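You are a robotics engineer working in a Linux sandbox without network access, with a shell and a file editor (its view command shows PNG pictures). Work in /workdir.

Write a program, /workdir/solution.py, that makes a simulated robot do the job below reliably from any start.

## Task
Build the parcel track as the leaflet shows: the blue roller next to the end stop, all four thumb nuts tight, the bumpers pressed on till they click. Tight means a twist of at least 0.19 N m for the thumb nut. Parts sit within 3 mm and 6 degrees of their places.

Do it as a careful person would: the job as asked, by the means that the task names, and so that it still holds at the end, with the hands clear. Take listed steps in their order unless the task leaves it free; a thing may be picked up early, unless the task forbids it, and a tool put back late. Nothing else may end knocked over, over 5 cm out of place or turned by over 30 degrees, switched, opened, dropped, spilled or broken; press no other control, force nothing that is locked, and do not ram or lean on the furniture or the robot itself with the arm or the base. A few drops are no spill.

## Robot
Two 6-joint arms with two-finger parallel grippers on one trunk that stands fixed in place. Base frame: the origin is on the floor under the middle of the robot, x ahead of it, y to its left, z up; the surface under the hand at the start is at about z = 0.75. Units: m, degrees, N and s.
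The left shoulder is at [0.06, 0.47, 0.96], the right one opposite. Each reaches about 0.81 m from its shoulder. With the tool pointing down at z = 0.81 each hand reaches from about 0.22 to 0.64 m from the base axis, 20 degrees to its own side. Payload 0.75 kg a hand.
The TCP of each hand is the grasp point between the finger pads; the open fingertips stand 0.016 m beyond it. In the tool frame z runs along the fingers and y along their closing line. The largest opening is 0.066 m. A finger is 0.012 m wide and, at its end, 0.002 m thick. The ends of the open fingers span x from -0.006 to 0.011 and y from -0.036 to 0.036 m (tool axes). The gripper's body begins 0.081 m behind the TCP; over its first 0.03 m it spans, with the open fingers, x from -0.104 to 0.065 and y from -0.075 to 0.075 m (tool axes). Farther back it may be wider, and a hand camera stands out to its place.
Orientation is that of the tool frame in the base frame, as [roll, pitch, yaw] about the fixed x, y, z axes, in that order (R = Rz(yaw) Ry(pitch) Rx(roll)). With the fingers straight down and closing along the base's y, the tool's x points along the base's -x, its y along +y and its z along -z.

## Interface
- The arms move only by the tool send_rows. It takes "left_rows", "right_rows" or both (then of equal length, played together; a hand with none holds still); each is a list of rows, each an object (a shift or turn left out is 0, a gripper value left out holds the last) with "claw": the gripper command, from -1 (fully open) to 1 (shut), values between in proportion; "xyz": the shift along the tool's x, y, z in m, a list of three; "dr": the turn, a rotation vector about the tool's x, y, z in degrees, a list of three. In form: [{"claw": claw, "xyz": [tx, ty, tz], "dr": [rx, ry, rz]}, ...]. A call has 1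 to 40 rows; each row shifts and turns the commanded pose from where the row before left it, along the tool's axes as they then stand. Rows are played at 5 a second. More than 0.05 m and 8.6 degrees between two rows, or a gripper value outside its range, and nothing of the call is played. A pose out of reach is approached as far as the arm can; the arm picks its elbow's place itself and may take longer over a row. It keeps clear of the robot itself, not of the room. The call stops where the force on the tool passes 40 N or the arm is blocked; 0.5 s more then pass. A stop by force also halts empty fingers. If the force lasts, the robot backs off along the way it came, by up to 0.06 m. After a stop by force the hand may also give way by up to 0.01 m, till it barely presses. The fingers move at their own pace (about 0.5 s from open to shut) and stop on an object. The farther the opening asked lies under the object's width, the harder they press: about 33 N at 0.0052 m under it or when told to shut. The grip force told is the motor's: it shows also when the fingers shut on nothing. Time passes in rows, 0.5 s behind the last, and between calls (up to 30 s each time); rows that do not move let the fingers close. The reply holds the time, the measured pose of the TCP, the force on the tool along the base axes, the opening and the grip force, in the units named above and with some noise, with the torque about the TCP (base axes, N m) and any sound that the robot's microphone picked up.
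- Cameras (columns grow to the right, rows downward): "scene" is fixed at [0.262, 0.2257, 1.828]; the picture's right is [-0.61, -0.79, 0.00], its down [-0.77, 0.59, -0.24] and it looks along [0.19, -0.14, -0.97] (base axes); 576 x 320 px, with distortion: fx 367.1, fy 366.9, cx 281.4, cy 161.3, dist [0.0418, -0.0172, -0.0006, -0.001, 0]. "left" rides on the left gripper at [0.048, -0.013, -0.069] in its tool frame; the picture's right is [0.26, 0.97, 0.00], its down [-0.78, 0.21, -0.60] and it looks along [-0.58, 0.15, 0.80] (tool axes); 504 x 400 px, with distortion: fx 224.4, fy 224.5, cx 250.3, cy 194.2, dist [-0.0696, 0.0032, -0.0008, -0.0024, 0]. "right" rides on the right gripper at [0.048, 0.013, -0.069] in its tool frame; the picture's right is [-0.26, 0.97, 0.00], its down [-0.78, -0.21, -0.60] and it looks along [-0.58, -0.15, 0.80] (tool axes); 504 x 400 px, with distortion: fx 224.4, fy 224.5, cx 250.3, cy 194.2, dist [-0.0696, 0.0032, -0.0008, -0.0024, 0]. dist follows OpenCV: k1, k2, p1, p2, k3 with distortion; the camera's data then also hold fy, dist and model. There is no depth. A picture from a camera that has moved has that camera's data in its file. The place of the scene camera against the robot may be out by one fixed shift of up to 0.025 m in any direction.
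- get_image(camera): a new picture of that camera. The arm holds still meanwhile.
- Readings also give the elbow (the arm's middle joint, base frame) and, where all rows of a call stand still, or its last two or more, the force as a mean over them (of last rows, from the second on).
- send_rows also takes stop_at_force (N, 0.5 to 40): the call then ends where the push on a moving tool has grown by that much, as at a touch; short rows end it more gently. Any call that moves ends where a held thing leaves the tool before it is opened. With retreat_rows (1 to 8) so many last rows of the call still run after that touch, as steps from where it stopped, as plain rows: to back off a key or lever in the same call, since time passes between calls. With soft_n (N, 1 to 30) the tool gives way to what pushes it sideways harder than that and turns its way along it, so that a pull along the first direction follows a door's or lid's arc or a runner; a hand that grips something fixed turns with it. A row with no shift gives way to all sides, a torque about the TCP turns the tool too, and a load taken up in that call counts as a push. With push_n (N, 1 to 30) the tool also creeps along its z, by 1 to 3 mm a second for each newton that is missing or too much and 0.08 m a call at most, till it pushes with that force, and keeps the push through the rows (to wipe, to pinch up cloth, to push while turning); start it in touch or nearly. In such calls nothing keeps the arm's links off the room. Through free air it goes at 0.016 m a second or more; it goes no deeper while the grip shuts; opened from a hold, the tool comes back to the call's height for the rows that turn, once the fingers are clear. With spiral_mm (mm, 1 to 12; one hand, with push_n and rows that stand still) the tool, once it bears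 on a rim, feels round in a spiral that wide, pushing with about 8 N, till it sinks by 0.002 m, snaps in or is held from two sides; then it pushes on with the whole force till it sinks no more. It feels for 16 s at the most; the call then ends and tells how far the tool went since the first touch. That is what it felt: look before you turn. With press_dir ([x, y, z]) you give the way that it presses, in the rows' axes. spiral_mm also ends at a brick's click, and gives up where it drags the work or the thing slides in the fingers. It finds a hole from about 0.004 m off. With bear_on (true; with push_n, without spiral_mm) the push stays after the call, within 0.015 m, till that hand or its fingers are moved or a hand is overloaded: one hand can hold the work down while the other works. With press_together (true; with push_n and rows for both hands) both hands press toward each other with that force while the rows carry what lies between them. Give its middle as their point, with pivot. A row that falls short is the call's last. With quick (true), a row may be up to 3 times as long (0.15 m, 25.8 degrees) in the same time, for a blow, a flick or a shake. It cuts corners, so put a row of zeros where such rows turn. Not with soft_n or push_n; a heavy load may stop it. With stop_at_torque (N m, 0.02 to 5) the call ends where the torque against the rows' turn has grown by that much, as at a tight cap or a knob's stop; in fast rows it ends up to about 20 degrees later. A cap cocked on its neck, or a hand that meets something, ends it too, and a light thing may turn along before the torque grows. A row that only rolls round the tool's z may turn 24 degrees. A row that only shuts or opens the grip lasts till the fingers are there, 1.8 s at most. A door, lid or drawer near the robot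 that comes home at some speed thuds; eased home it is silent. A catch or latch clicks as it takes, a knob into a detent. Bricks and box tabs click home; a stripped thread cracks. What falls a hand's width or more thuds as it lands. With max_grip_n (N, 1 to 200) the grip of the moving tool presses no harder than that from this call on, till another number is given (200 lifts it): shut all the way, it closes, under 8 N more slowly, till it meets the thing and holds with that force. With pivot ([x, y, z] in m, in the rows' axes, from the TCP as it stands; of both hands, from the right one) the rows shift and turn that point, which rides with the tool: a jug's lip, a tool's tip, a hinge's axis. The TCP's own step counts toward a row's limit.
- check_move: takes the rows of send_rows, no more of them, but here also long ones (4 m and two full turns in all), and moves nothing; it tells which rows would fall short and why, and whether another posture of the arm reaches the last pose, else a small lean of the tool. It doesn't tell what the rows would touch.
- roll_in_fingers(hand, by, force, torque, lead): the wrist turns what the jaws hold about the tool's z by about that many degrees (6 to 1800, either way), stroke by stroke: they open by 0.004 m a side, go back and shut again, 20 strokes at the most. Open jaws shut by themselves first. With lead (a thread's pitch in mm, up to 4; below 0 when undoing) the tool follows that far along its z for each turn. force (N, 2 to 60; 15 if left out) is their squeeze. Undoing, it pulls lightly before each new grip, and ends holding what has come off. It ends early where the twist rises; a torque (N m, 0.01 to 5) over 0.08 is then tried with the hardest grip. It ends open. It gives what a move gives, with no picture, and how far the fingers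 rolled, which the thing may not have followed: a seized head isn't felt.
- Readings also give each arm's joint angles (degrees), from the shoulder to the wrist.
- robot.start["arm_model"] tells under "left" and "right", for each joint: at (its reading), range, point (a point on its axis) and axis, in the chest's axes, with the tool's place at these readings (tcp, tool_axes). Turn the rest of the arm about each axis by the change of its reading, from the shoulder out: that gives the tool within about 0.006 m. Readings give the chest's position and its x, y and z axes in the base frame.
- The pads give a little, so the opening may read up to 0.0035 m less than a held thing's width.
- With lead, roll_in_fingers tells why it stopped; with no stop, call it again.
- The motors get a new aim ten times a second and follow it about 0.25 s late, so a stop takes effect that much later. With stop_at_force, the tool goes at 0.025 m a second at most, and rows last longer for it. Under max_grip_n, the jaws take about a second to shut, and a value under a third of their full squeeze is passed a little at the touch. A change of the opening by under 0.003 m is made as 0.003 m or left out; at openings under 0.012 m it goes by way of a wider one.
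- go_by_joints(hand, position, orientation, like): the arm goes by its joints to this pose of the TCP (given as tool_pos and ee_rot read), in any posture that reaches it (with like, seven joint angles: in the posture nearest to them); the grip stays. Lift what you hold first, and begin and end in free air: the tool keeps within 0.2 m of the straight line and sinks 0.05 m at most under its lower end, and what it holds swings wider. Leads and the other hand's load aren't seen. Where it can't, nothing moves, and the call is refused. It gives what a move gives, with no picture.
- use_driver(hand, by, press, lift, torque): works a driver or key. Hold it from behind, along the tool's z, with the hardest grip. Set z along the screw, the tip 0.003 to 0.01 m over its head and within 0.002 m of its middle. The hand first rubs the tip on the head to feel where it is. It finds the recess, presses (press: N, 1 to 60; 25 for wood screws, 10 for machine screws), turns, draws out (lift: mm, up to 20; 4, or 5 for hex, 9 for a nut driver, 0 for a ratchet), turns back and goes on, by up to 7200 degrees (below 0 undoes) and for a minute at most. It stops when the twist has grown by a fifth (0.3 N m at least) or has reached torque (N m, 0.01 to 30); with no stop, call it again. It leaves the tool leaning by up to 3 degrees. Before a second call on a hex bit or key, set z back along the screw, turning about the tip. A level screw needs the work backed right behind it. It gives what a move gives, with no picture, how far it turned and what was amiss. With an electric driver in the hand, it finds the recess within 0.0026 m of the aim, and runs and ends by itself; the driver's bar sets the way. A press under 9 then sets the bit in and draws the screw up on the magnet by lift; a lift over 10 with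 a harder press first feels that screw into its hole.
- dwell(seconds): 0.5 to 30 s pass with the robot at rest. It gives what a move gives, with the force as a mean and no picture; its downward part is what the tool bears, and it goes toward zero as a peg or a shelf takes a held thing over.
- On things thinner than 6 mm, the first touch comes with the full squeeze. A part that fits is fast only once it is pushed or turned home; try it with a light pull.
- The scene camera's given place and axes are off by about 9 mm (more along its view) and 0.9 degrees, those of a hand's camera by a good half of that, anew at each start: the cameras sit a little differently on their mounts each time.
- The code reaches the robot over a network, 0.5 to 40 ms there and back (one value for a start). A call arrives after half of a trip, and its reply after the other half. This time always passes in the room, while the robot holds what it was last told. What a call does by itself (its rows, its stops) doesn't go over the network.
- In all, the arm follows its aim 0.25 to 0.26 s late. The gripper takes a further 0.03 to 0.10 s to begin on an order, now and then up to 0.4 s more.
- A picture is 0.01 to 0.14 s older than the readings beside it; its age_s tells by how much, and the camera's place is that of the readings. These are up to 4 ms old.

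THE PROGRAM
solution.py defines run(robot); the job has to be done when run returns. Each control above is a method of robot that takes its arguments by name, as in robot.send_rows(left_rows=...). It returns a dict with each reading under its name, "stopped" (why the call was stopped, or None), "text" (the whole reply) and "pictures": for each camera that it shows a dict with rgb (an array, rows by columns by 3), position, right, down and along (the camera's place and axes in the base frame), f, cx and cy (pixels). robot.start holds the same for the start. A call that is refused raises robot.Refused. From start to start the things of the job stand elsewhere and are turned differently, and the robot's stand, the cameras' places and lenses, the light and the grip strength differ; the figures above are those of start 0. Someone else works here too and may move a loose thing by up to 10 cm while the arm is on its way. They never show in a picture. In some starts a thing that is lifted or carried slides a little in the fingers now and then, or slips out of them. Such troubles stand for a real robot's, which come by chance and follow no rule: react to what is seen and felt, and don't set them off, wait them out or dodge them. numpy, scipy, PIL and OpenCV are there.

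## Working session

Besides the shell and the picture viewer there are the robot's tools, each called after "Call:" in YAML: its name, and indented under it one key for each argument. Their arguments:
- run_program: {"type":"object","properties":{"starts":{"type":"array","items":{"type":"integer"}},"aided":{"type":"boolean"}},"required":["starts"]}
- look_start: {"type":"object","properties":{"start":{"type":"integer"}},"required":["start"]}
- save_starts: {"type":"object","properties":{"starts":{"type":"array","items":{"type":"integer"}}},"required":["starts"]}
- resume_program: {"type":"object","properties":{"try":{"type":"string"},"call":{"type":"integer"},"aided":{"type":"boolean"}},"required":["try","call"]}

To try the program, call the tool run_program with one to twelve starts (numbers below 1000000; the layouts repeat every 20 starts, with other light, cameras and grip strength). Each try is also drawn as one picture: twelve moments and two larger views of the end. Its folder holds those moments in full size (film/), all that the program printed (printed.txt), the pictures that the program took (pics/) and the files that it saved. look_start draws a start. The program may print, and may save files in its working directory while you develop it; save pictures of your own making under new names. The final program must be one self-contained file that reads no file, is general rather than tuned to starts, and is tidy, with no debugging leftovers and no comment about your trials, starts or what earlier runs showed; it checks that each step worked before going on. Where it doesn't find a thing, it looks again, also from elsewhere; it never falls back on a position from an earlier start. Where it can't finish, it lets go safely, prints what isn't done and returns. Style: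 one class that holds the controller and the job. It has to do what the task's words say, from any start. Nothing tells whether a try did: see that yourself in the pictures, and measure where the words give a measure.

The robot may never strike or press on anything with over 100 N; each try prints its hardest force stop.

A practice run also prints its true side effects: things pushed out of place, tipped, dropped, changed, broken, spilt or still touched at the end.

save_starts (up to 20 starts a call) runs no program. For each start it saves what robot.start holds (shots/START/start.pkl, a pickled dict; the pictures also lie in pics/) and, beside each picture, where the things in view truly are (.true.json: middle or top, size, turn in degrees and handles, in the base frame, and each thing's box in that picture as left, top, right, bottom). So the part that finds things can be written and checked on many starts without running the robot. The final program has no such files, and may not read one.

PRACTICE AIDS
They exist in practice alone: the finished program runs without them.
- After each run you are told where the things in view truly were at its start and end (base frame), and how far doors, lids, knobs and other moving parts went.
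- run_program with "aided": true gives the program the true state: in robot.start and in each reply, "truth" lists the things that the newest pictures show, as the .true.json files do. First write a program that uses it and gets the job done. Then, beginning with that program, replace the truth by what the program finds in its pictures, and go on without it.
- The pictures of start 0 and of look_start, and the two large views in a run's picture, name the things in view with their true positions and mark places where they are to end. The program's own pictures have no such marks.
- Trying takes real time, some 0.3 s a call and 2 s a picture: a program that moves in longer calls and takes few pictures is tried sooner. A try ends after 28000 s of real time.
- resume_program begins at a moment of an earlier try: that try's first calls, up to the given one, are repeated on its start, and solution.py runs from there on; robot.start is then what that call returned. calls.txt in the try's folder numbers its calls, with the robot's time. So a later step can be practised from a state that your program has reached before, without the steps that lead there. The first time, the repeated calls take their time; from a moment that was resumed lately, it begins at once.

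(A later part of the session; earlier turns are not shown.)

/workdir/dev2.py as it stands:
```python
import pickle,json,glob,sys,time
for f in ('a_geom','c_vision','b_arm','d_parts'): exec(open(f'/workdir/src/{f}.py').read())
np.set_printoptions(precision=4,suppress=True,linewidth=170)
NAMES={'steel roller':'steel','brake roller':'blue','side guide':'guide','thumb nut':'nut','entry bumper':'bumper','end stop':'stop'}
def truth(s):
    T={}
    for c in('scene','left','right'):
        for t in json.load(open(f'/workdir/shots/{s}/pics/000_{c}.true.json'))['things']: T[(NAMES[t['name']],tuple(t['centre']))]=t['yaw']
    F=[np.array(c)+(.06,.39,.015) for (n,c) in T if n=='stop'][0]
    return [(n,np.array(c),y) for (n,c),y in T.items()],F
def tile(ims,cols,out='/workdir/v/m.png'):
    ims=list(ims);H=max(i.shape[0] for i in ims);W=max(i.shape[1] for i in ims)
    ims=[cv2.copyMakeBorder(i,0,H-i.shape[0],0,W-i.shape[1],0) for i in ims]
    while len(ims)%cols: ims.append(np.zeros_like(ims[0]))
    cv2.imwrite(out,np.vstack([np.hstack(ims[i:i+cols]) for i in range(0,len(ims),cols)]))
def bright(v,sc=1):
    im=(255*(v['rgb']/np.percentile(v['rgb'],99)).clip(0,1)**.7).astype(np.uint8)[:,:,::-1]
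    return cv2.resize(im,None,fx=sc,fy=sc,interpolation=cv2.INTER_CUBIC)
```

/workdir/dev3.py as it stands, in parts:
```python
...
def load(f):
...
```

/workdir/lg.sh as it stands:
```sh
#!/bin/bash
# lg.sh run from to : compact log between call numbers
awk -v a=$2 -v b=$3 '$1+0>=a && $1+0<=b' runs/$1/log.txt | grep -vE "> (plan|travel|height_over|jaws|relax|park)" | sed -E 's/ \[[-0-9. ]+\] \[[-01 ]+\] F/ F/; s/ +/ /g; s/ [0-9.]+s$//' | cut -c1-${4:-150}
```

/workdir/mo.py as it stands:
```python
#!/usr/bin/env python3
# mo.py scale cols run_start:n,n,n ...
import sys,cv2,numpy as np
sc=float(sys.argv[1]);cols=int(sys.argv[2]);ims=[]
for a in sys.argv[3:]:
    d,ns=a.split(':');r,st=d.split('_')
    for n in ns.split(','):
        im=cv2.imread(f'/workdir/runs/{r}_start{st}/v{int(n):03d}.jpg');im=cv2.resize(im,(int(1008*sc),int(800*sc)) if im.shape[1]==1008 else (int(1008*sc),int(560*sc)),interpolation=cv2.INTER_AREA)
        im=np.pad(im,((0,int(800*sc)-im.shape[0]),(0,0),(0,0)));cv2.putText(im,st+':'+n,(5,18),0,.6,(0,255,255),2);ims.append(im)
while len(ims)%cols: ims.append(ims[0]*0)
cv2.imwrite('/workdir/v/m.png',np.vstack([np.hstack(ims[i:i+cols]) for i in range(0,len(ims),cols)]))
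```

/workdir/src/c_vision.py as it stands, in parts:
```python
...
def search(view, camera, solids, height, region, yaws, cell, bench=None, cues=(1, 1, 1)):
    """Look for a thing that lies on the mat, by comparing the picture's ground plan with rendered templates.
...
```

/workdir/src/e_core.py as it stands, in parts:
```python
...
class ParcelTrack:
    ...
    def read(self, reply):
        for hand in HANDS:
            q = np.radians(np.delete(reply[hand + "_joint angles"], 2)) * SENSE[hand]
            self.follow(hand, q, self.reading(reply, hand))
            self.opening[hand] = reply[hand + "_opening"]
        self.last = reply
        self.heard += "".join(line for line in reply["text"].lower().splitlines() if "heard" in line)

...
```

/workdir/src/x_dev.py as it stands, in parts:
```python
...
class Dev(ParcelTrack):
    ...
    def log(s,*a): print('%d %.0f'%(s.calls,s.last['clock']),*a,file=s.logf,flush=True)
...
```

```bash
cd /workdir && cat > t91.py <<'E'
import glob,re,sys
for d in sorted(glob.glob('runs/02[5-9]_start*')):
    L=open(d+'/log.txt').read().split('\n')
    for i,l in enumerate(L):
        if '> comes_up' in l:
            dr=[x for x in L[i-6:i] if 'drive' in x][-2:]
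            nx=[x for x in L[i+1:i+5] if 'drive' in x][:1]
            held=any('> relax' in x for x in L[i+1:i+5])
            if not nx or len(dr)<2: continue
            def p(x):
                m=re.search(r'\[([^|]*)\|.*F (\[.*\])',x);return [float(a) for a in m.group(1).split()],eval(m.group(2))
            a,b,c=p(dr[0]),p(dr[1]),p(nx[0])
            if d.endswith('122') and int(l.split()[0])>1100: continue
            print(d[5:].replace('start',''),l.split()[0],l.split()[-1][0],'H' if held else '-','down %5.1f %5.1f %4.1f F%5.1f'%(*a[0],a[1][2]),'| swing %5.1f %5.1f %4.1f F%5.1f'%(*b[0],b[1][2]),'| rise %4.1f side %4.1f %4.1f F %5.1f %5.1f %5.1f'%(5+c[0][2],c[0][0],c[0][1],*c[1]))
E
python3 t91.py > /tmp/o; wc -l /tmp/o; grep " H " /tmp/o | awk '{print}' | sort -k17,17n | cut -c1-140 | awk 'NR<=6 || NR%8==0' ; echo; grep " H " /tmp/o | python3 -c "
import sys,re
r=[(float(re.search(r'rise +(\S+)',l).group(1)),l) for l in sys.stdin]
for a,l in sorted(r)[-14:]: print(l,end='')"; echo;  grep " - " /tmp/o | head -40
```

```text
114 /tmp/o
029_127 650 l H down  -0.2  -0.2  3.7 F 12.5 | swing  -0.2  -0.1  3.7 F -9.1 | rise  0.1 side -0.3  0.1 F   2.2  -2.1 -17.2
025_75 433 r H down  -0.0   0.0  2.3 F -1.2 | swing   0.3  -0.6  2.9 F -4.2 | rise  0.4 side -0.3  0.2 F  19.2  16.5 -19.5
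029_135 455 r H down   0.6  -0.1  1.1 F  4.7 | swing   1.8   0.1  1.3 F -3.2 | rise  0.1 side -0.1  0.2 F  10.4   6.6 -10.1
025_133 736 r H down   0.7  -1.2  3.1 F  7.0 | swing   0.5  -1.5  2.5 F -2.6 | rise  0.3 side -0.5 -0.2 F   7.1   5.4 -15.0
029_136 642 l H down   0.3   0.4  2.5 F  7.2 | swing   0.6   0.5  2.7 F -2.5 | rise  0.2 side -0.2  0.1 F   8.9  -4.1 -13.2
025_100 602 l H down   0.4   0.7  3.1 F  5.4 | swing   0.3   0.5  3.1 F -2.3 | rise  0.3 side -0.4 -0.1 F   8.6  -4.3 -13.7
029_124 658 l H down  -0.5   0.4  3.0 F  9.3 | swing  -0.8  -0.1  3.0 F -1.8 | rise  0.2 side -0.3  0.1 F   2.3  -1.7 -16.4
029_128 447 r H down  -0.1   0.9  2.7 F 12.8 | swing   0.6   0.2  2.7 F -0.6 | rise  0.8 side -0.5 -0.1 F   0.9   0.9 -17.3
025_114 679 l H down   0.0   0.4  3.0 F 13.0 | swing  -0.4  -0.2  3.0 F  0.9 | rise  0.3 side -0.4  0.1 F   1.9  -1.4 -19.2
025_78 353 r H down  -0.5   0.3  2.1 F  6.1 | swing  -0.6   0.4  1.6 F  1.5 | rise -0.1 side -0.0 -0.2 F  13.7  14.7  -7.7
025_112 566 l H down   0.8   0.5  2.8 F  1.2 | swing   0.8   0.3  2.9 F  2.3 | rise  0.2 side -0.2  0.0 F  10.3  -8.8 -11.8
025_109 396 r H down   0.2   0.1  2.2 F  5.5 | swing   0.2   0.1  1.9 F  3.1 | rise  0.7 side -0.9 -0.3 F   1.7   0.8 -14.8
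025_83 640 l H down   1.1   0.8  2.2 F  4.6 | swing   0.9   0.2  2.7 F  3.9 | rise  0.3 side -0.5  0.0 F   1.6  -2.5 -13.2
025_111 486 r H down   0.0  -0.8  2.7 F  9.8 | swing  -0.3  -0.3  2.4 F  4.4 | rise  0.3 side -0.4 -0.1 F   3.4   1.0 -11.3
025_114 569 l H down   0.3   0.4  2.4 F  7.4 | swing   0.2   0.1  2.4 F  5.0 | rise  0.4 side -0.1 -0.0 F   6.9  -4.5 -11.9
025_75 929 l H down  -0.4  -0.6  4.1 F  8.1 | swing  -0.7  -1.6  3.6 F  6.3 | rise  0.5 side -0.5  0.0 F   3.5  -2.1  -9.2

029_128 352 r H down   0.6   0.3  2.0 F  5.7 | swing   0.7  -0.2  1.8 F  1.8 | rise  0.6 side -0.5 -0.1 F   5.3   1.9 -16.2
029_130 566 l H down   0.4  -0.3  2.8 F 11.9 | swing  -0.0  -1.1  2.9 F  6.2 | rise  0.6 side -0.2  0.3 F   1.5  -0.8 -15.1
025_109 396 r H down   0.2   0.1  2.2 F  5.5 | swing   0.2   0.1  1.9 F  3.1 | rise  0.7 side -0.9 -0.3 F   1.7   0.8 -14.8
025_83 437 r H down   0.7  -0.0  1.6 F  7.0 | swing   1.0  -0.7  1.6 F  1.2 | rise  0.7 side -0.6  0.0 F   5.7   2.0 -14.6
029_119 470 r H down   0.9  -0.2  4.0 F 13.4 | swing   0.5  -0.1  3.9 F  3.5 | rise  0.7 side -0.6 -0.1 F  -6.7  -7.6 -18.6
029_125 484 r H down   1.0  -0.7  2.1 F  8.7 | swing   1.2  -0.8  1.9 F  7.0 | rise  0.7 side -0.8 -0.5 F   5.5   4.2 -10.6
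025_78 459 r H down  -0.2   0.6  3.3 F 10.8 | swing   0.7   0.0  3.4 F  2.5 | rise  0.8 side -0.7 -0.5 F  -3.8  -4.7 -21.0
029_128 447 r H down  -0.1   0.9  2.7 F 12.8 | swing   0.6   0.2  2.7 F -0.6 | rise  0.8 side -0.5 -0.1 F   0.9   0.9 -17.3
029_130 667 l H down  -0.2   0.3  2.1 F 13.5 | swing  -0.4   0.2  2.3 F  0.0 | rise  0.8 side -0.5  0.3 F   1.2  -0.7 -19.7
029_121 554 r H down  -0.3  -0.6  2.7 F 11.6 | swing   0.0  -1.1  2.3 F  0.6 | rise  1.0 side -0.6  0.0 F  -2.3  -1.8 -18.5
025_117 695 l H down  -0.6   0.4  3.4 F 10.4 | swing  -0.3   0.1  3.2 F 10.9 | rise  1.2 side -0.7  0.4 F   3.3  -2.0 -17.8
029_130 462 r H down  -0.0  -0.2  3.0 F  8.9 | swing   0.5  -0.7  2.9 F  0.2 | rise  1.3 side -0.4 -0.5 F  -1.6  -3.5 -17.4
029_135 816 r H down   1.2   1.2  5.8 F  5.3 | swing   4.5  -0.9  6.2 F  4.2 | rise  1.4 side -4.6  3.6 F  -0.8  -0.5  -4.4
029_135 857 r H down   2.4   1.9  6.4 F  7.1 | swing   4.9  -1.2  6.3 F  4.7 | rise  1.8 side -3.4  3.0 F   0.8   0.5  -4.6

025_111 955 l - down  -0.3  -1.2  4.0 F  6.0 | swing   0.2  -1.9  4.1 F  2.9 | rise  3.3 side  0.2  0.4 F   1.0  -1.2  -4.2
025_112 560 l - down  -0.3   0.0  3.8 F  5.3 | swing   0.3  -0.1  4.2 F  4.1 | rise  3.4 side -0.7  0.3 F   1.2  -1.1  -4.2
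025_75 381 r - down   0.0  -0.1  3.8 F  7.4 | swing   1.1  -0.2  4.8 F  4.5 | rise 15.1 side  2.7  2.3 F   6.3   6.0  -5.1
025_75 388 r - down   0.5  -0.7  4.2 F  6.9 | swing   1.6  -0.8  4.9 F  4.7 | rise  9.9 side  0.7  2.9 F   0.6  -0.7  -4.9
025_75 395 r - down  -0.3  -0.1  2.8 F  5.3 | swing   0.0   0.2  3.1 F  5.9 | rise 10.8 side  1.9  1.6 F   5.1   3.5  -4.3
025_75 810 r - down   0.4   0.3  4.6 F  9.2 | swing   0.4  -0.5  4.6 F  6.5 | rise  4.7 side  0.0  0.3 F   3.7   2.5  -4.9
025_78 670 l - down   0.3  -0.3  2.8 F  7.8 | swing  -0.2  -1.1  3.1 F  2.4 | rise  3.1 side -0.3  0.0 F  -0.6  -0.7  -5.1
025_83 824 l - down   1.2  -1.1  5.0 F  9.9 | swing  -0.1  -0.3  4.8 F  6.7 | rise  3.0 side -0.4  0.7 F   2.4  -1.7  -4.6
029_108 451 r - down   1.9   2.1  5.3 F  7.0 | swing   1.4   3.2  5.5 F  2.7 | rise  7.8 side  1.1  1.6 F   0.0  -0.3  -4.2
029_121 439 r - down   0.7  -0.2  5.3 F  9.2 | swing   0.9  -1.9  5.7 F  1.5 | rise  7.4 side  0.6  0.8 F   0.7  -0.2  -5.2
029_121 445 r - down   1.5  -0.9  5.8 F  8.8 | swing   1.3  -0.4  6.4 F -2.0 | rise  6.7 side  0.7  1.4 F  -0.2   1.6  -4.9
029_122 713 l - down  -0.4   0.1  3.4 F  6.2 | swing   0.5   0.6  3.0 F  5.1 | rise  8.1 side  0.9 -0.1 F   7.9  -3.7  -4.8
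029_122 1013 l - down   1.8   0.1  1.9 F  1.8 | swing   0.2  -0.6  1.1 F  1.6 | rise  4.2 side  0.8  0.3 F   1.2  -1.7  -5.1
029_122 1019 l - down   0.1  -1.0  1.0 F  5.2 | swing  -0.5   0.3  0.0 F  1.2 | rise  4.5 side  0.2 -0.1 F   0.5  -0.5  -5.3
029_122 1027 l - down  -0.1  -1.9  1.9 F  6.3 | swing  -1.3  -1.4  2.3 F  2.2 | rise  6.4 side  1.0  0.9 F   6.8  -4.6  -3.6
029_122 1035 l - down   2.1  -0.3  2.1 F  5.1 | swing   0.2  -2.7  2.1 F  1.9 | rise  6.0 side  2.1  0.9 F   1.2  -1.4  -4.5
029_122 1041 l - down  -0.0   0.6 -1.4 F  1.1 | swing   1.2   0.0 -0.9 F  1.8 | rise  5.6 side  1.0 -0.3 F   1.9  -1.4  -4.4
029_122 1048 l - down   0.8  -1.0  1.8 F  5.8 | swing   0.2  -2.6  2.3 F  1.4 | rise  6.7 side  2.2  0.4 F   3.6  -2.4  -4.3
029_122 1055 l - down   0.4  -0.6  0.9 F  2.5 | swing   0.3  -0.6 -1.1 F  1.2 | rise  4.5 side  0.9 -0.5 F   1.4  -1.0  -5.5
029_122 1062 l - down  -0.2  -1.0  1.8 F  5.5 | swing  -0.4  -2.1  2.1 F  2.4 | rise  5.7 side  1.7  0.8 F   2.7  -2.3  -5.4
029_122 1069 l - down   1.3  -0.9  2.1 F  6.4 | swing   0.7  -1.6  2.5 F  2.9 | rise  6.3 side  0.9 -0.2 F   2.1  -0.9  -4.1
029_122 1077 l - down   0.4  -0.2 -0.9 F  2.7 | swing   1.0  -0.0 -0.3 F -0.1 | rise  6.4 side  1.0 -0.7 F   1.5  -2.9  -4.2
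029_122 1084 l - down   0.3  -1.2  2.0 F  4.6 | swing  -0.3  -1.0  2.2 F  1.4 | rise  5.4 side  1.4  0.8 F   1.4  -0.4  -4.9
029_122 1092 l - down   1.5  -0.9  2.3 F  7.0 | swing   1.3  -1.1  2.4 F  2.5 | rise  8.8 side  1.7 -0.8 F   8.5  -5.2  -2.8
029_135 416 r - down   1.2   0.1  3.6 F  7.4 | swing   1.9  -1.9  1.9 F  0.2 | rise 23.6 side  1.6 -0.2 F   9.3   6.5  -5.7
029_135 905 r - down   0.1   0.3  5.9 F  7.7 | swing   0.6  -0.7  5.7 F  7.8 | rise  6.3 side  1.0  1.4 F  -1.2  -0.3  -3.8
029_136 391 r - down   0.7  -0.2  4.0 F  6.0 | swing   1.1  -0.6  4.3 F  4.0 | rise  9.2 side  1.1  0.5 F   0.4  -0.7  -4.9
```

```bash
cd /workdir && ./sm.py 029 135 | cut -c1-200; grep -E "BELIEVE|TEXT|> (park|jump|screw|start_nut|confirm)" runs/029_start135/log.txt | awk '$1>395 && $1<830' | cut -c1-150 | awk 'NR<25 || NR%12==0' | head -50; ./lg.sh 029_start135 796 817 120 | grep drive
```

```text
== 135 st6+41 st5+28 st4+24 st3+38 st2+28 st1+50 bl1+47 st1+33 gu1+40 gu2+31 
   FAIL@426 11 nut the right arm cannot reach there [fit_nut, start_nut, swing, reach]
    nu1+397 
   FAIL@824 12 nut nut 4 is not between the fingers [fit_nut, screw]
    
   FAIL@837 12 nut nut 4 is not where it was [fit_nut, seize]
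    
   FAIL@865 12 nut nut 2 is not between the fingers [fit_nut, screw]
    
   FAIL@878 12 nut nut 2 is not where it was [fit_nut, seize]
    nu2+214 
   FAIL@1064 13 nut no thumb nut is to be found [choose]
    
   FAIL@1126 13 nut no thumb nut is to be found [choose]
    
   FAIL@1188 13 nut no thumb nut is to be found [choose]
   
    * the force on the tool passed its limit at # N (the 1 416
    * shifted 4 420nu 433nu 833nu 835nu
396 764 > park left
404 785 > start_nut right nut 3
416 805   TEXT send_rows ['stops so far: 1, the hardest at 40 N', 'stopped in row 5 (right hand): the force on the tool passed its limit at 40 N (the 
416 806   BELIEVE right [  2.7   1.   -0.8 -31.6   1.9  39.3]
417 806   TEXT send_rows ['stops so far: 1, the hardest at 40 N'] None
418 808   TEXT send_rows ['stops so far: 1, the hardest at 40 N'] None
418 809   BELIEVE right [ 0.  -1.8  0.3  0.3 -0.9 -0.2]
419 809   TEXT send_rows ['stops so far: 1, the hardest at 40 N'] None
419 810   BELIEVE right [-0.2 -0.4  0.8  0.7 -0.3 -0.8]
421 810   TEXT send_rows ['stops so far: 1, the hardest at 40 N'] None
421 813   BELIEVE right [ 0.  -0.   0.2 -0.3  0.2  0.5]
422 813   TEXT send_rows ['stops so far: 1, the hardest at 40 N'] None
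422 814   BELIEVE right [ 0.1  0.5 -1.1 -0.2  0.5  0.3]
423 814   TEXT send_rows ['stops so far: 1, the hardest at 40 N'] None
423 815   BELIEVE right [-0.2 -0.4  0.7  0.5 -0.5 -0.6]
424 815   TEXT send_rows ['stops so far: 1, the hardest at 40 N'] None
424 816   BELIEVE right [-0.2 -0.2  0.7  0.5 -0.2 -0.6]
425 816   TEXT send_rows ['stops so far: 1, the hardest at 40 N'] None
425 816   BELIEVE right [ 0.1  0.2 -0.2 -0.1  0.3  0.1]
426 816   TEXT send_rows ['stops so far: 1, the hardest at 40 N'] None
427 818   TEXT send_rows ['stops so far: 1, the hardest at 40 N'] None
428 819   TEXT send_rows ['stops so far: 1, the hardest at 40 N'] None
428 820 > park left
429 820   TEXT send_rows ['stops so far: 1, the hardest at 40 N'] None
438 839   BELIEVE right [ 0.  -0.2  0.2 -0.1  0.1  0. ]
447 861   TEXT send_rows ['stops so far: 1, the hardest at 40 N'] None
459 881   TEXT send_rows ['stops so far: 1, the hardest at 40 N'] None
475 904   TEXT send_rows ['stops so far: 1, the hardest at 40 N'] None
490 925   TEXT send_rows ['stops so far: 1, the hardest at 40 N'] None
507 954   TEXT send_rows ['stops so far: 1, the hardest at 40 N'] None
524 981   TEXT send_rows ['stops so far: 1, the hardest at 40 N'] None
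540 1005   TEXT send_rows ['stops so far: 1, the hardest at 40 N'] None
557 1032   TEXT send_rows ['stops so far: 1, the hardest at 40 N'] None
572 1055   TEXT send_rows ['stops so far: 1, the hardest at 40 N'] None
589 1082   TEXT send_rows ['stops so far: 1, the hardest at 40 N'] None
607 1110   TEXT send_rows ['stops so far: 1, the hardest at 40 N'] None
624 1137   TEXT send_rows ['stops so far: 1, the hardest at 40 N'] None
641 1164   TEXT send_rows ['stops so far: 1, the hardest at 40 N'] None
656 1187   TEXT send_rows ['stops so far: 1, the hardest at 40 N'] None
673 1214   TEXT send_rows ['stops so far: 1, the hardest at 40 N'] None
690 1239   TEXT send_rows ['stops so far: 1, the hardest at 40 N'] None
706 1263   TEXT send_rows ['stops so far: 1, the hardest at 40 N'] None
721 1285   TEXT send_rows ['stops so far: 1, the hardest at 40 N'] None
738 1310   TEXT send_rows ['stops so far: 1, the hardest at 40 N'] None
755 1337   TEXT send_rows ['stops so far: 1, the hardest at 40 N'] None
771 1362   TEXT send_rows ['stops so far: 1, the hardest at 40 N'] None
785 1378   TEXT send_rows ['stops so far: 1, the hardest at 40 N'] None
798 1398   TEXT send_rows ['stops so far: 1, the hardest at 40 N'] None
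810 1417   TEXT send_rows ['stops so far: 1, the hardest at 40 N'] None
823 1433   TEXT send_rows ['stops so far: 1, the hardest at 40 N'] None
796 1397 drive r 4 [0.1 1.4 10.4|0.5 -0.3 0.1] F [-2.4, -5.3, 0.5]
797 1398 drive r 3 [2.0 2.4 10.0|0.8 -0.8 0.1] F [-4.0, -5.8, 1.2]
798 1400 drive r 3 [-0.3 -1.1 4.0|-0.1 -0.1 0.0] F [-2.6, -4.3, 2.2]
799 1401 drive r 1 [-0.2 0.8 4.3|0.2 0.0 0.0] F [-9.6, -13.9, 1.2]
800 1402 drive r 1 [0.6 1.9 4.9|0.4 -0.2 0.0] F [-1.8, -1.9, 2.2]
801 1403 drive r 2 [-0.7 0.0 -1.8|0.2 -0.0 0.0] F [1.8, 4.2, 1.4]
802 1405 drive r 5 [1.0 2.3 6.9|0.5 -0.3 0.1] F [-0.1, 0.0, 2.3]
803 1407 drive r 2 [-0.5 0.3 0.3|0.3 -0.1 0.2] F [-1.2, -1.8, 0.0]
805 1410 drive r 4 [-1.0 -2.8 -9.7|-1.1 0.4 0.0] F [0.0, 1.1, -4.3]
806 1414 drive r 15 [-0.8 -0.4 -1.9|0.0 0.3 -0.3] F [11.9, 8.7, -2.9]
808 1416 drive r 2 [-2.6 -2.7 -1.8|-0.3 0.3 0.1] F [-7.9, -6.8, 1.5]
809 1417 drive r 1 [-1.6 -1.9 -2.5|-0.3 0.3 0.0] F [-9.0, -7.7, -0.3]
810 1418 drive r 1 [-2.6 -0.7 -2.8|-0.2 0.3 0.1] F [-9.2, -8.2, 0.2]
811 1418 drive r 1 [-1.8 0.1 -1.2|-0.2 0.2 0.2] F [-6.9, -4.3, 0.1]
812 1420 drive r 1 [-1.1 -0.0 -0.5|-0.1 0.2 0.1] F [-9.6, -7.4, 0.4]
814 1421 drive r 1 [0.1 0.5 1.1|0.1 -0.1 -0.0] F [-0.9, -0.3, 3.0]
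815 1423 drive r 4 [1.2 1.2 5.8|0.4 -0.4 -0.1] F [-10.1, -8.0, 5.3]
816 1425 drive r 6 [4.5 -0.9 6.2|0.5 -0.9 0.1] F [-7.9, -7.8, 4.2]
817 1426 drive r 2 [-4.6 3.6 -3.6|-0.2 0.4 0.7] F [-0.8, -0.5, -4.4]
```

```bash
cd /workdir && python3 - <<'E'
import pickle,glob,numpy as np
np.set_printoptions(precision=2,suppress=True,linewidth=170)
for st in (135,121,126,136):
    print(st)
    for k in (0,3,7,10,11,12,16):
        try: d=pickle.load(open(f'runs/029_start{st}/ck_{k:02d}.pkl','rb'))
        except Exception as e: continue
        print(k,*np.degrees(d['bias']['right']),d['adrift']['right'])
E
```

```text
135
0 [ 0.02 -0.04 -0.12  0.2  -0.16 -0.04] [ 0.02 -0.03  0.03  0.1  -0.02 -0.07] False
3 [ 0.14 -0.13 -0.2   0.31  0.07  0.02] [ 0.12 -0.08 -0.    0.07 -0.05 -0.11] False
7 [-0.    0.13 -0.16  0.02 -0.1  -0.  ] [-0.01  0.18  0.25  0.13  0.21  0.18] False
10 [ 0.02 -0.1  -0.1   0.08 -0.1   0.03] [ 0.01  0.1  -0.02  0.03 -0.09 -0.08] False
11 [-0.08  1.13 -0.48  0.04  0.07  0.13] [-0.16 -0.08 -0.7   0.09  0.14  0.02] False
12 [-0.07 -0.09 -0.34  0.29  0.07 -0.12] [-0.16  0.22  0.05  0.27  0.12 -0.02] False
121
0 [-0.   -0.06 -0.06 -0.11 -0.02  0.05] [-0.02 -0.1   0.04  0.02  0.07  0.14] False
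3 [ 0.04 -0.29  0.01  0.12 -0.11 -0.17] [-0.1  -0.21  0.3   0.12 -0.17 -0.14] False
7 [-0.03  0.06 -0.1   0.1   0.07 -0.1 ] [-0.06 -0.   -0.17  0.08  0.05 -0.09] False
10 [ 0.03  0.16 -0.03 -0.08  0.05 -0.13] [-0.03  0.31 -0.06  0.25  0.08 -0.06] False
11 [ 0.03 -0.19 -0.1   0.27 -0.24 -0.03] [-0.08  0.08  0.27  0.34  0.03 -0.07] False
12 [ 0.06  0.01 -0.02 -0.08 -0.04  0.06] [-0.05  0.14  0.13 -0.22  0.04  0.12] False
16 [ 0.05  0.11 -0.29  0.    0.21 -0.06] [-0.14  0.12 -0.13 -0.01  0.24  0.02] False
126
0 [ 0.04  0.1  -0.13 -0.02 -0.02 -0.01] [ 0.06 -0.01 -0.1  -0.06  0.04  0.15] False
3 [ 0.03  0.   -0.09  0.21  0.03  0.03] [ 0.08 -0.08  0.01  0.03  0.03  0.14] False
7 [-0.01  0.12 -0.07  0.14  0.08 -0.22] [ 0.01 -0.06 -0.2   0.05  0.18 -0.04] False
10 [-0.09 -0.07  0.07 -0.1  -0.06 -0.22] [ 0.04 -0.14  0.   -0.04 -0.03  0.05] False
11 [-0.14 -0.23 -0.07  0.25 -0.04 -0.25] [-0.06  0.05 -0.16  0.34  0.05  0.07] False
12 [-0.09  0.01  0.16  0.06  0.04 -0.08] [ 0.05  0.2   0.04  0.21 -0.01  0.18] False
16 [ 0.    0.02  0.05  0.01  0.14 -0.06] [ 0.05  0.19 -0.19  0.03  0.07  0.09] False
136
0 [ 0.04 -0.07 -0.06 -0.07 -0.06  0.08] [ 0.05 -0.09  0.07 -0.03 -0.14  0.21] False
3 [ 0.06 -0.06 -0.09  0.12 -0.03  0.13] [ 0.09 -0.18 -0.04 -0.02 -0.08 -0.  ] False
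7 [ 0.01  0.05 -0.2   0.2   0.18  0.  ] [-0.05 -0.1  -0.01  0.01  0.2  -0.14] False
10 [ 0.09 -0.07 -0.04  0.06  0.08  0.03] [ 0.07 -0.12 -0.05  0.14  0.03  0.03] False
11 [-0.   -0.06 -0.2  -0.08 -0.06  0.11] [-0.08 -0.24 -0.16 -0.15  0.1   0.11] False
12 [ 0.05 -0.07 -0.04  0.04 -0.22 -0.09] [-0.   -0.03  0.24  0.01 -0.05 -0.01] False
16 [ 0.01  0.09 -0.15  0.02  0.09 -0.18] [-0.15 -0.04 -0.1   0.12  0.12 -0.01] False
```

```bash
cd /workdir && ./sm.py 029 108 125 126 | cut -c1-220; grep -E " stop 1 " runs/029_start108/log.txt | grep -E "v[0-9]{3}" | cut -c1-130 | head -40
```

```text
== 108 st2+28 st4+27 st3+28 st6+27 st5+27 st1+48 bl1+40 
   FAIL@278 8 stop stop 1 is not where it was [fit_long, fetch, pick, seize]
    
   FAIL@291 8 stop stop 1 is not where it was [fit_long, fetch, pick, seize]
    
   FAIL@304 8 stop stop 1 is not where it was [fit_long, fetch, pick, seize]
    
   FAIL@317 8 stop stop 1 is not where it was [fit_long, fetch, pick, seize]
    st1+111 gu1+23 gu2+30 nu1+115 nu4+90 nu2+123 nu3+108 bu1+46 
   FAIL@925 16 bumper bumper 2 is not where it was [fit_bumper, take, pick, seize]
    bu2+73
    * shifted 1 340st
== 125 st5+27 st6+42 st4+27 st3+30 st2+38 st1+44 bl1+46 st1+83 
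   FAIL@381 9 guide the right arm was stopped: the held thing left the tool [fit_long, fetch, pick, glide, drive, drive, send, send]
    gu1+54 gu2+39 nu3+180 nu4+99 nu1+183 nu2+107 bu2+43 bu1+51
    * shifted 1 319st
    * the held thing left the tool; the commanded pose i 1 381
== 126 st5+30 st6+27 st2+28 st3+24 st4+24 st1+28 bl1+36 st1+35 gu2+23 gu1+26 nu4+128 nu3+85 nu2+102 nu1+100 bu2+48 bu1+49
    * the arm can't take that pose from this posture 1 728
34 74   v015 s stop 1 NO 0.06 3 [-0.4 0.2 0.1|-0.0 -0.0 0.4] far 0.1  [ -3.8 -21.5   0. ] 0.1s
274 568   v097 r stop 1 NO 0.00 0 [0.0 0.0 0.0|0.0 0.0 0.0] far 0.0  [ -3.8 -21.5   0. ] 0.3s
276 576   v098 r stop 1 NO 0.05 6 [0.1 -0.8 0.0|-0.0 -0.0 -0.6] far 0.2  [ -3.8 -21.5   0. ] 0.3s
278 581   v099 r stop 1 NO 0.05 6 [4.9 -1.8 0.3|-0.0 -0.1 -2.1] far 1.2  [ -3.8 -21.5   0. ] 0.3s
285 592   v100 s stop 1 NO 0.20 7 [1.6 0.5 0.0|0.0 0.0 -2.2] far 0.7  [ 68.7 -14.    0. ] 0.1s
287 602   v101 r stop 1 NO 0.04 5 [1.5 0.3 0.1|0.0 -0.1 0.4] far 0.3  [ 68.7 -14.    0. ] 0.3s
289 610   v102 r stop 1 NO 0.01 2 [0.0 0.0 0.0|-0.0 -0.0 0.1] far 0.0  [ 68.7 -14.    0. ] 0.3s
291 616   v103 r stop 1 NO 0.00 0 [0.0 0.0 0.0|0.0 0.0 0.0] far 0.0  [ 68.7 -14.    0. ] 0.3s
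298 627   v104 s stop 1 NO 0.23 9 [-2.8 -1.0 0.1|-0.0 0.0 0.7] far 0.7  [-58.8 -11.5   0. ] 0.1s
300 637   v105 r stop 1 NO 0.03 4 [-1.8 -0.4 -0.1|-0.0 0.1 -1.6] far 0.5  [-58.8 -11.5   0. ] 0.3s
302 645   v106 r stop 1 NO 0.05 6 [2.0 -1.7 0.0|-0.0 -0.0 -2.5] far 0.8  [-58.8 -11.5   0. ] 0.3s
304 651   v107 r stop 1 NO 0.03 3 [-2.7 -1.0 -0.4|-0.0 0.1 2.2] far 0.8  [-58.8 -11.5   0. ] 0.3s
311 661   v108 s stop 1 NO 0.25 18 [-2.3 -1.2 0.0|-0.0 0.0 1.8] far 0.7  [18.7 -9.   0. ] 0.1s
313 671   v109 r stop 1 NO 0.00 0 [0.0 0.0 0.0|0.0 0.0 0.0] far 0.0  [18.7 -9.   0. ] 0.2s
315 678   v110 r stop 1 NO 0.08 11 [2.9 -1.2 0.0|0.0 -0.0 -1.0] far 0.7  [18.7 -9.   0. ] 0.3s
317 683   v111 r stop 1 NO 0.04 5 [-0.4 -0.3 0.0|-0.0 0.0 1.0] far 0.3  [18.7 -9.   0. ] 0.3s
336 735   v118 r stop 1 NO 0.45 52 [-0.5 2.3 -0.1|0.2 0.0 0.0] far 0.9  [28.7 -4.   0. ] 0.1s
338 739   v119 r stop 1 ok 0.87 84 [-12.9 3.3 -0.1|0.3 0.1 0.1] far 3.0  [ 1.3 -0.7 -0. ] 0.1s
340 742   v120 r stop 1 ok 0.81 96 [-1.6 -0.6 -0.1|0.8 0.1 0.0] far 2.3 SHIFTED [-1.7 -1.5  0. ] 0.2s
347 759   v121 l stop 1 ok 0.85 110 [0.9 1.0 -0.2|-0.2 -0.0 0.3] far 0.9  [ 0.7 -0.8 -1.4] 0.2s
348 759   v122 r stop 1 ok 0.94 55 [-0.4 0.2 0.4|1.2 0.1 0.1] far 2.6  [ 0.2  0.3 -0.9] 0.1s
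354 765   v123 l stop 1 ok 0.91 124 [0.1 -0.6 -0.3|-0.2 0.0 0.1] far 0.9  [ 0.2 -0.2 -0.3] 0.2s
355 765   v124 r stop 1 ok 0.90 56 [-0.2 0.0 0.4|0.4 0.0 -0.0] far 1.8  [-0.2 -0.1 -0.3] 0.1s
357 768   v125 l stop 1 ok 0.92 120 [1.3 -0.6 0.4|-0.2 -2.4 0.1] far 1.8  [-0.5  0.4  0.1] 0.2s
358 768   v126 r stop 1 ok 0.94 58 [-0.0 -0.0 0.1|0.1 0.0 0.0] far 0.5  [-0.6  0.5  0.2] 0.1s
361 771   v127 l stop 1 ok 0.93 123 [0.3 -0.5 -0.8|-0.2 -0.3 0.1] far 1.0  [-0.4 -0.4  0.1] 0.2s
362 771   v128 r stop 1 ok 0.90 55 [-0.1 -0.0 0.3|0.1 0.0 -0.0] far 1.0  [-0.7 -0.   0.2] 0.1s
365 774   v129 l stop 1 ok 0.94 120 [-0.7 -0.4 -0.3|-0.1 3.2 0.0] far 1.8  [-0.2 -0.4 -0.2] 0.2s
366 774   v130 r stop 1 ok 0.95 59 [-0.1 0.1 0.4|0.2 0.1 0.0] far 1.7  [-0.4 -0.1 -0.4] 0.1s
369 778   v131 l stop 1 ok 0.93 126 [0.4 -0.7 -1.1|-0.2 0.0 0.0] far 1.2  [-0.4 -0.5 -0.5] 0.2s
370 778   v132 r stop 1 ok 0.91 56 [-0.2 0.0 0.6|0.2 0.1 0.0] far 1.8  [-0.6 -0.1 -0.2] 0.1s
374 782   v133 l stop 1 ok 0.95 121 [0.5 -0.6 0.0|-0.1 0.2 0.0] far 1.0  [-0.5  0.1 -0.3] 0.2s
375 782   v134 r stop 1 ok 0.93 58 [-0.1 0.1 0.3|0.1 0.1 0.0] far 1.3  [-0.5  0.1 -0.1] 0.1s
377 785   v135 l stop 1 ok 0.96 109 [0.2 1.2 -0.7|0.3 0.4 -0.1] far 2.1  [-0.4  0.6 -0.5] 0.2s
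378 785   v136 r stop 1 ok 0.99 63 [-0.1 -0.1 0.5|0.1 0.1 0.0] far 1.8  [-0.2  0.4 -0.7] 0.1s
382 790   v137 l stop 1 ok 0.99 113 [-0.8 0.9 -0.1|1.1 0.3 -0.1] far 2.2  [-0.2  0.5 -0.6] 0.2s
```

```bash
cd /workdir && grep -E "bumper 2" runs/029_start108/log.txt | grep -E "v[0-9]{3}" | cut -c1-130 | head -14; python3 - <<'E'
import pickle,cv2,numpy as np
d=pickle.load(open('runs/029_start108/v015.pkl','rb'));im=np.asarray(d['raw']['rgb'])[:,:,::-1]
print([t for t in d['truth'] if t['name']=='end stop'])
cv2.imwrite('v/a.png',cv2.resize(im,None,fx=2.2,fy=2.2,interpolation=cv2.INTER_CUBIC))
E
./mo.py 0.4 4 029_108:97,98,99,118
```

```text
34 74   v015 s bumper 2 ok 0.66 15 [-0.7 -1.7 0.2|-0.0 -0.0 -0.0] far 0.4  [-1.4 -2.5  0. ] 0.1s
285 592   v100 s bumper 2 NO 0.00 0 [0.1 -0.2 0.0|-0.0 0.0 -0.0] far 0.0  [-153.4 -109.1    0. ] 0.1s
298 627   v104 s bumper 2 NO 0.02 1 [-0.1 -0.1 -0.0|-0.0 -0.0 -0.0] far 0.0  [ -58.4 -109.1    0. ] 0.1s
298 627   v104 s bumper 2 NO 0.00 0 [0.0 0.1 -0.0|0.0 -0.0 0.0] far 0.0  [-118.4 -111.6    0. ] 0.1s
298 627   v104 s bumper 2 NO 0.00 0 [-0.0 0.0 -0.0|0.0 -0.0 0.0] far 0.0  [-100.9 -111.6    0. ] 0.1s
311 661   v108 s bumper 2 NO 0.00 0 [-0.3 -0.1 0.0|-0.0 0.0 -0.0] far 0.1  [-168.4 -109.1    0. ] 0.1s
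311 661   v108 s bumper 2 NO 0.34 10 [-1.7 -1.3 -0.0|-0.0 0.0 -0.0] far 0.4  [-43.4 -74.1   0. ] 0.1s
324 697   v112 s bumper 2 NO 0.04 2 [0.1 -0.3 0.0|-0.0 -0.0 -0.0] far 0.1  [ -50.9 -109.1    0. ] 0.1s
324 697   v112 s bumper 2 NO 0.00 0 [0.0 -0.1 0.0|-0.0 0.0 -0.0] far 0.0  [-153.4 -109.1    0. ] 0.1s
324 697   v112 s bumper 2 NO 0.00 0 [0.1 0.2 -0.0|0.0 -0.0 0.0] far 0.1  [ -80.9 -111.6    0. ] 0.1s
325 697   v113 s bumper 2 NO 0.00 0 [0.1 -0.2 0.0|-0.0 0.0 -0.0] far 0.0  [-153.4 -109.1    0. ] 0.1s
921 2022   v263 r bumper 2 NO 0.02 2 [-0.5 -0.7 -0.0|-0.0 0.0 0.0] far 0.2  [-153.4 -171.1    0. ] 0.3s
923 2027   v264 r bumper 2 NO 0.11 8 [2.7 -0.9 0.1|-0.0 -0.0 0.0] far 0.6  [-153.4 -171.1    0. ] 0.3s
925 2031   v265 r bumper 2 NO 0.11 7 [-0.5 1.6 0.0|-0.0 0.0 -0.0] far 0.4  [-153.4 -171.1    0. ] 0.3s
[{'name': 'end stop', 'centre': [0.45, -0.43, 0.789], 'size': [0.006, 0.166, 0.062], 'yaw': -90.0, 'tilt': 0, 'foot_top_z': [0.758, 0.82]}]
```

View /workdir/v/a.png

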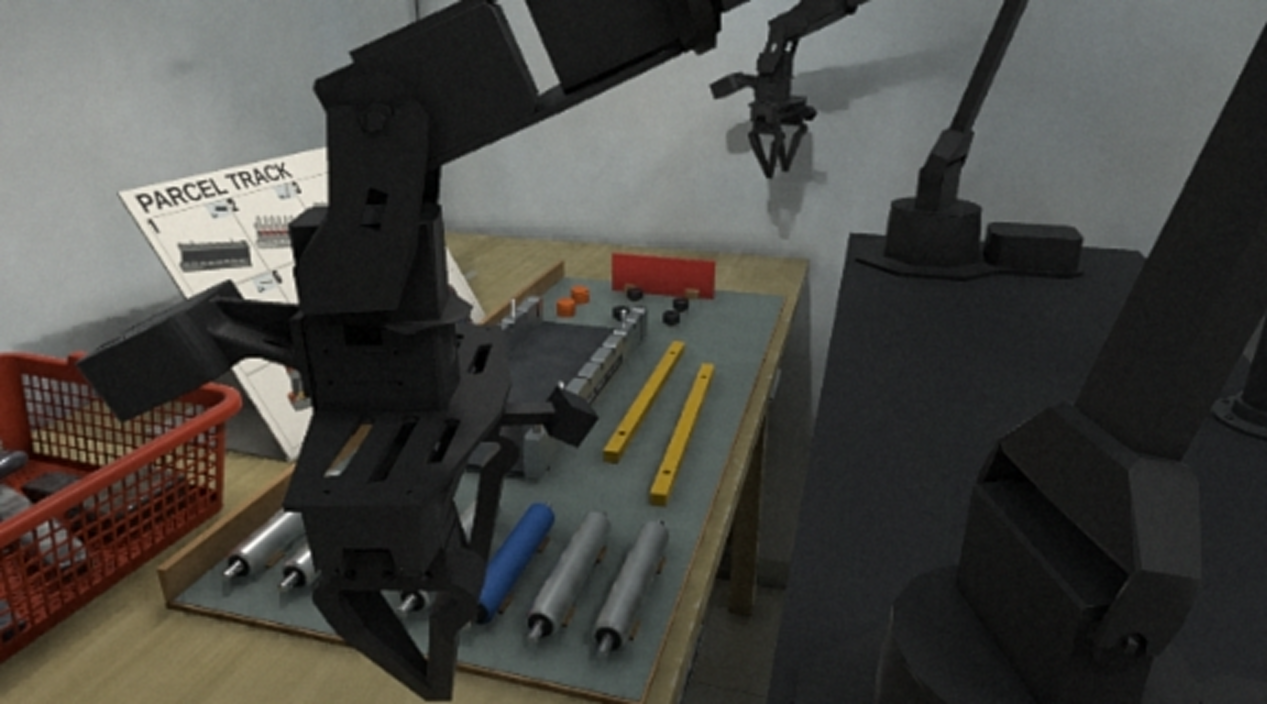

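View /workdir/v/m.png

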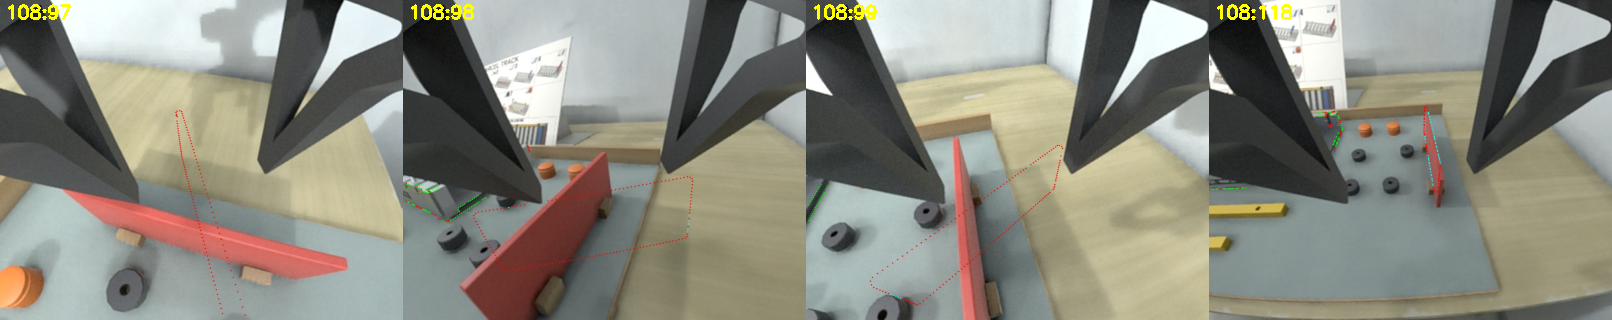

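```bash
cd /workdir && cp -r src src_bak8 && cat ed.py dev3.py t82.py && python3 - <<'E'
import pickle,cv2,numpy as np
ims=[]
for n,(x,y) in ((301,(258,160)),(302,(252,177)),(304,(266,95)),(305,(246,145))):
    d=pickle.load(open(f'runs/029_start122/v{n}.pkl','rb'));im=np.asarray(d['raw']['rgb'])[:,:,::-1]
    ims.append(cv2.resize(im[y-45:y+45,x-45:x+45][::-1,::-1],None,fx=4,fy=4,interpolation=cv2.INTER_CUBIC))
cv2.imwrite('v/a.png',np.hstack(ims))
E
```

```text
def sub(f,a,b):
    f='/workdir/'+f;s=open(f).read();assert s.count(a)==1,(f,a,s.count(a));open(f,'w').write(s.replace(a,b))
def repl(f,start,end,new):
    f='/workdir/'+f;s=open(f).read();assert s.count(start)==1,(start,s.count(start));i=s.index(start);j=s.index(end,i+1) if end else len(s);open(f,'w').write(s[:i]+new+s[j:])
# rebuild the controller state of a dumped picture, offline
import pickle,json,glob,sys,time,os
src=''.join(open(f'/workdir/src/{f}.py').read() for f in ('a_geom','c_vision','b_arm','d_parts','e_core','f_job'))
for f in sorted(glob.glob('/workdir/src/g_*.py')): src+=open(f).read()
exec(src)
from dev2 import tile,bright,NAMES
np.set_printoptions(precision=4,suppress=True,linewidth=170)
def mmdeg(d): return '[%s|%s]'%(' '.join('%.1f'%(x*1e3) for x in d[:3]),' '.join('%.1f'%np.degrees(x) for x in d[3:]))
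def load(f):
    d=pickle.load(open(f,'rb'));s=ParcelTrack.__new__(ParcelTrack)
    s.__dict__.update(d['state']);s.cov=d['cov'].astype(float);s.bodies=d['bodies'];s.truth=d['truth'];s.frame_seen=0
    if 'bench' not in s.bodies: s.add('bench',None,s.where('frame'),np.zeros((6,6)))
    s.bodies['bench']['solids']=bench_solids()
    for k,b in s.bodies.items():
        if k=='frame': b['solids']=frame_solids()
        elif 'kind' in b: b['solids']=KINDS[b['kind']]['solids']
    class R:
        def get_image(_,camera): return dict(pictures={camera:d['raw']})
    s.robot=R();v=s.picture(d['eye']);return s,v
def overlay(v,fit,im=None,sc=2):
    if im is None: im=bright(v,sc)
    for p,g in zip(fit.get('pixels',[]),fit.get('good',[])): cv2.circle(im,tuple(np.round(((p+.5)*sc-.5)*16).astype(int)),16,(255,255,0) if g else (0,0,255),-1,cv2.LINE_AA,4)
    return im
def plot(x,ys,title='',W=380,H=230,vl=(),yr=None,cols=((0,0,255),(0,150,0),(255,0,0),(0,0,0),(200,0,200),(0,160,200))):
    im=np.full((H,W,3),255,np.uint8);ys=np.atleast_2d(ys);lo,hi=yr or (np.nanmin(ys),np.nanmax(ys));x=np.asarray(x)
    X=lambda a:(np.asarray(a)-x.min())/np.ptp(x)*(W-1);Y=lambda a:H-5-(a-lo)/(hi-lo+1e-12)*(H-25)
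    for a in vl: cv2.line(im,(int(X(a)),0),(int(X(a)),H),(190,190,190))
    for y,c in zip(ys,cols): cv2.polylines(im,[np.round(np.c_[X(x),Y(y)]*16).astype(np.int32)],False,c,1,cv2.LINE_AA,4)
    cv2.putText(im,'%s  y %.3g..%.3g'%(title,lo,hi),(3,13),0,.42,(0,0,0));cv2.rectangle(im,(0,0),(W-1,H-1),(0,0,0));return im
from dev3 import *
r='runs/028_start108';tour=list(itertools.product((0.33, 0.11, -0.33, -0.11), (-0.17, 0.02)))
for n,(y,x) in zip(range(16,22),tour):
    s,v=load(r+'/v%03d.pkl'%n);s.measure(v,'frame');cam=s.where(v['name']);B=s.where('bench')
    for p in s.parts(): s.bodies[p]['lost']=True
    xs,ys=B[:2,3:]+np.clip(np.add.outer((x,y),(-.14,.14)),*np.add(MAT,(.005,-.005)).T[...,None]);cuts=np.linspace(*ys,3)
    v['blind']=v['robot']|silhouette(v,cam,s.things(),1);out=[]
    for kind,sh in KINDS.items():
        yaws=[0] if sh['spins'] is EZ else range(0,180,5 if kind=='guide' else 10)
        hits=sorted([h for st in zip(cuts,cuts[1:]) for h in search(v,cam,sh['solids'],MAT_TOP+sh['size'][2]/2,(xs,st),yaws,.0025,B,(.08,.25,1) if kind=='steel' else (1,1,1))],key=cheapest,reverse=True)
        tr=[np.array(t['centre']) for t in s.truth if NAMES.get(t['name'])==kind];d=lambda T:min([np.linalg.norm((T[:3,3]-c)[:2]) for c in tr]+[9])
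        t=[round(float(max([sc for sc,T in hits if np.linalg.norm((T[:3,3]-c)[:2])<.02]+[0])),2) for c in tr if inside(c,(xs,ys))];f=[round(float(sc),2) for sc,T in hits if d(T)>max(.025,sh['size'][0]*.6) and not s.taken(kind,T)][:1]
        out.append('%s T%s F%s'%(kind,t,f))
    print(n,*out)
```

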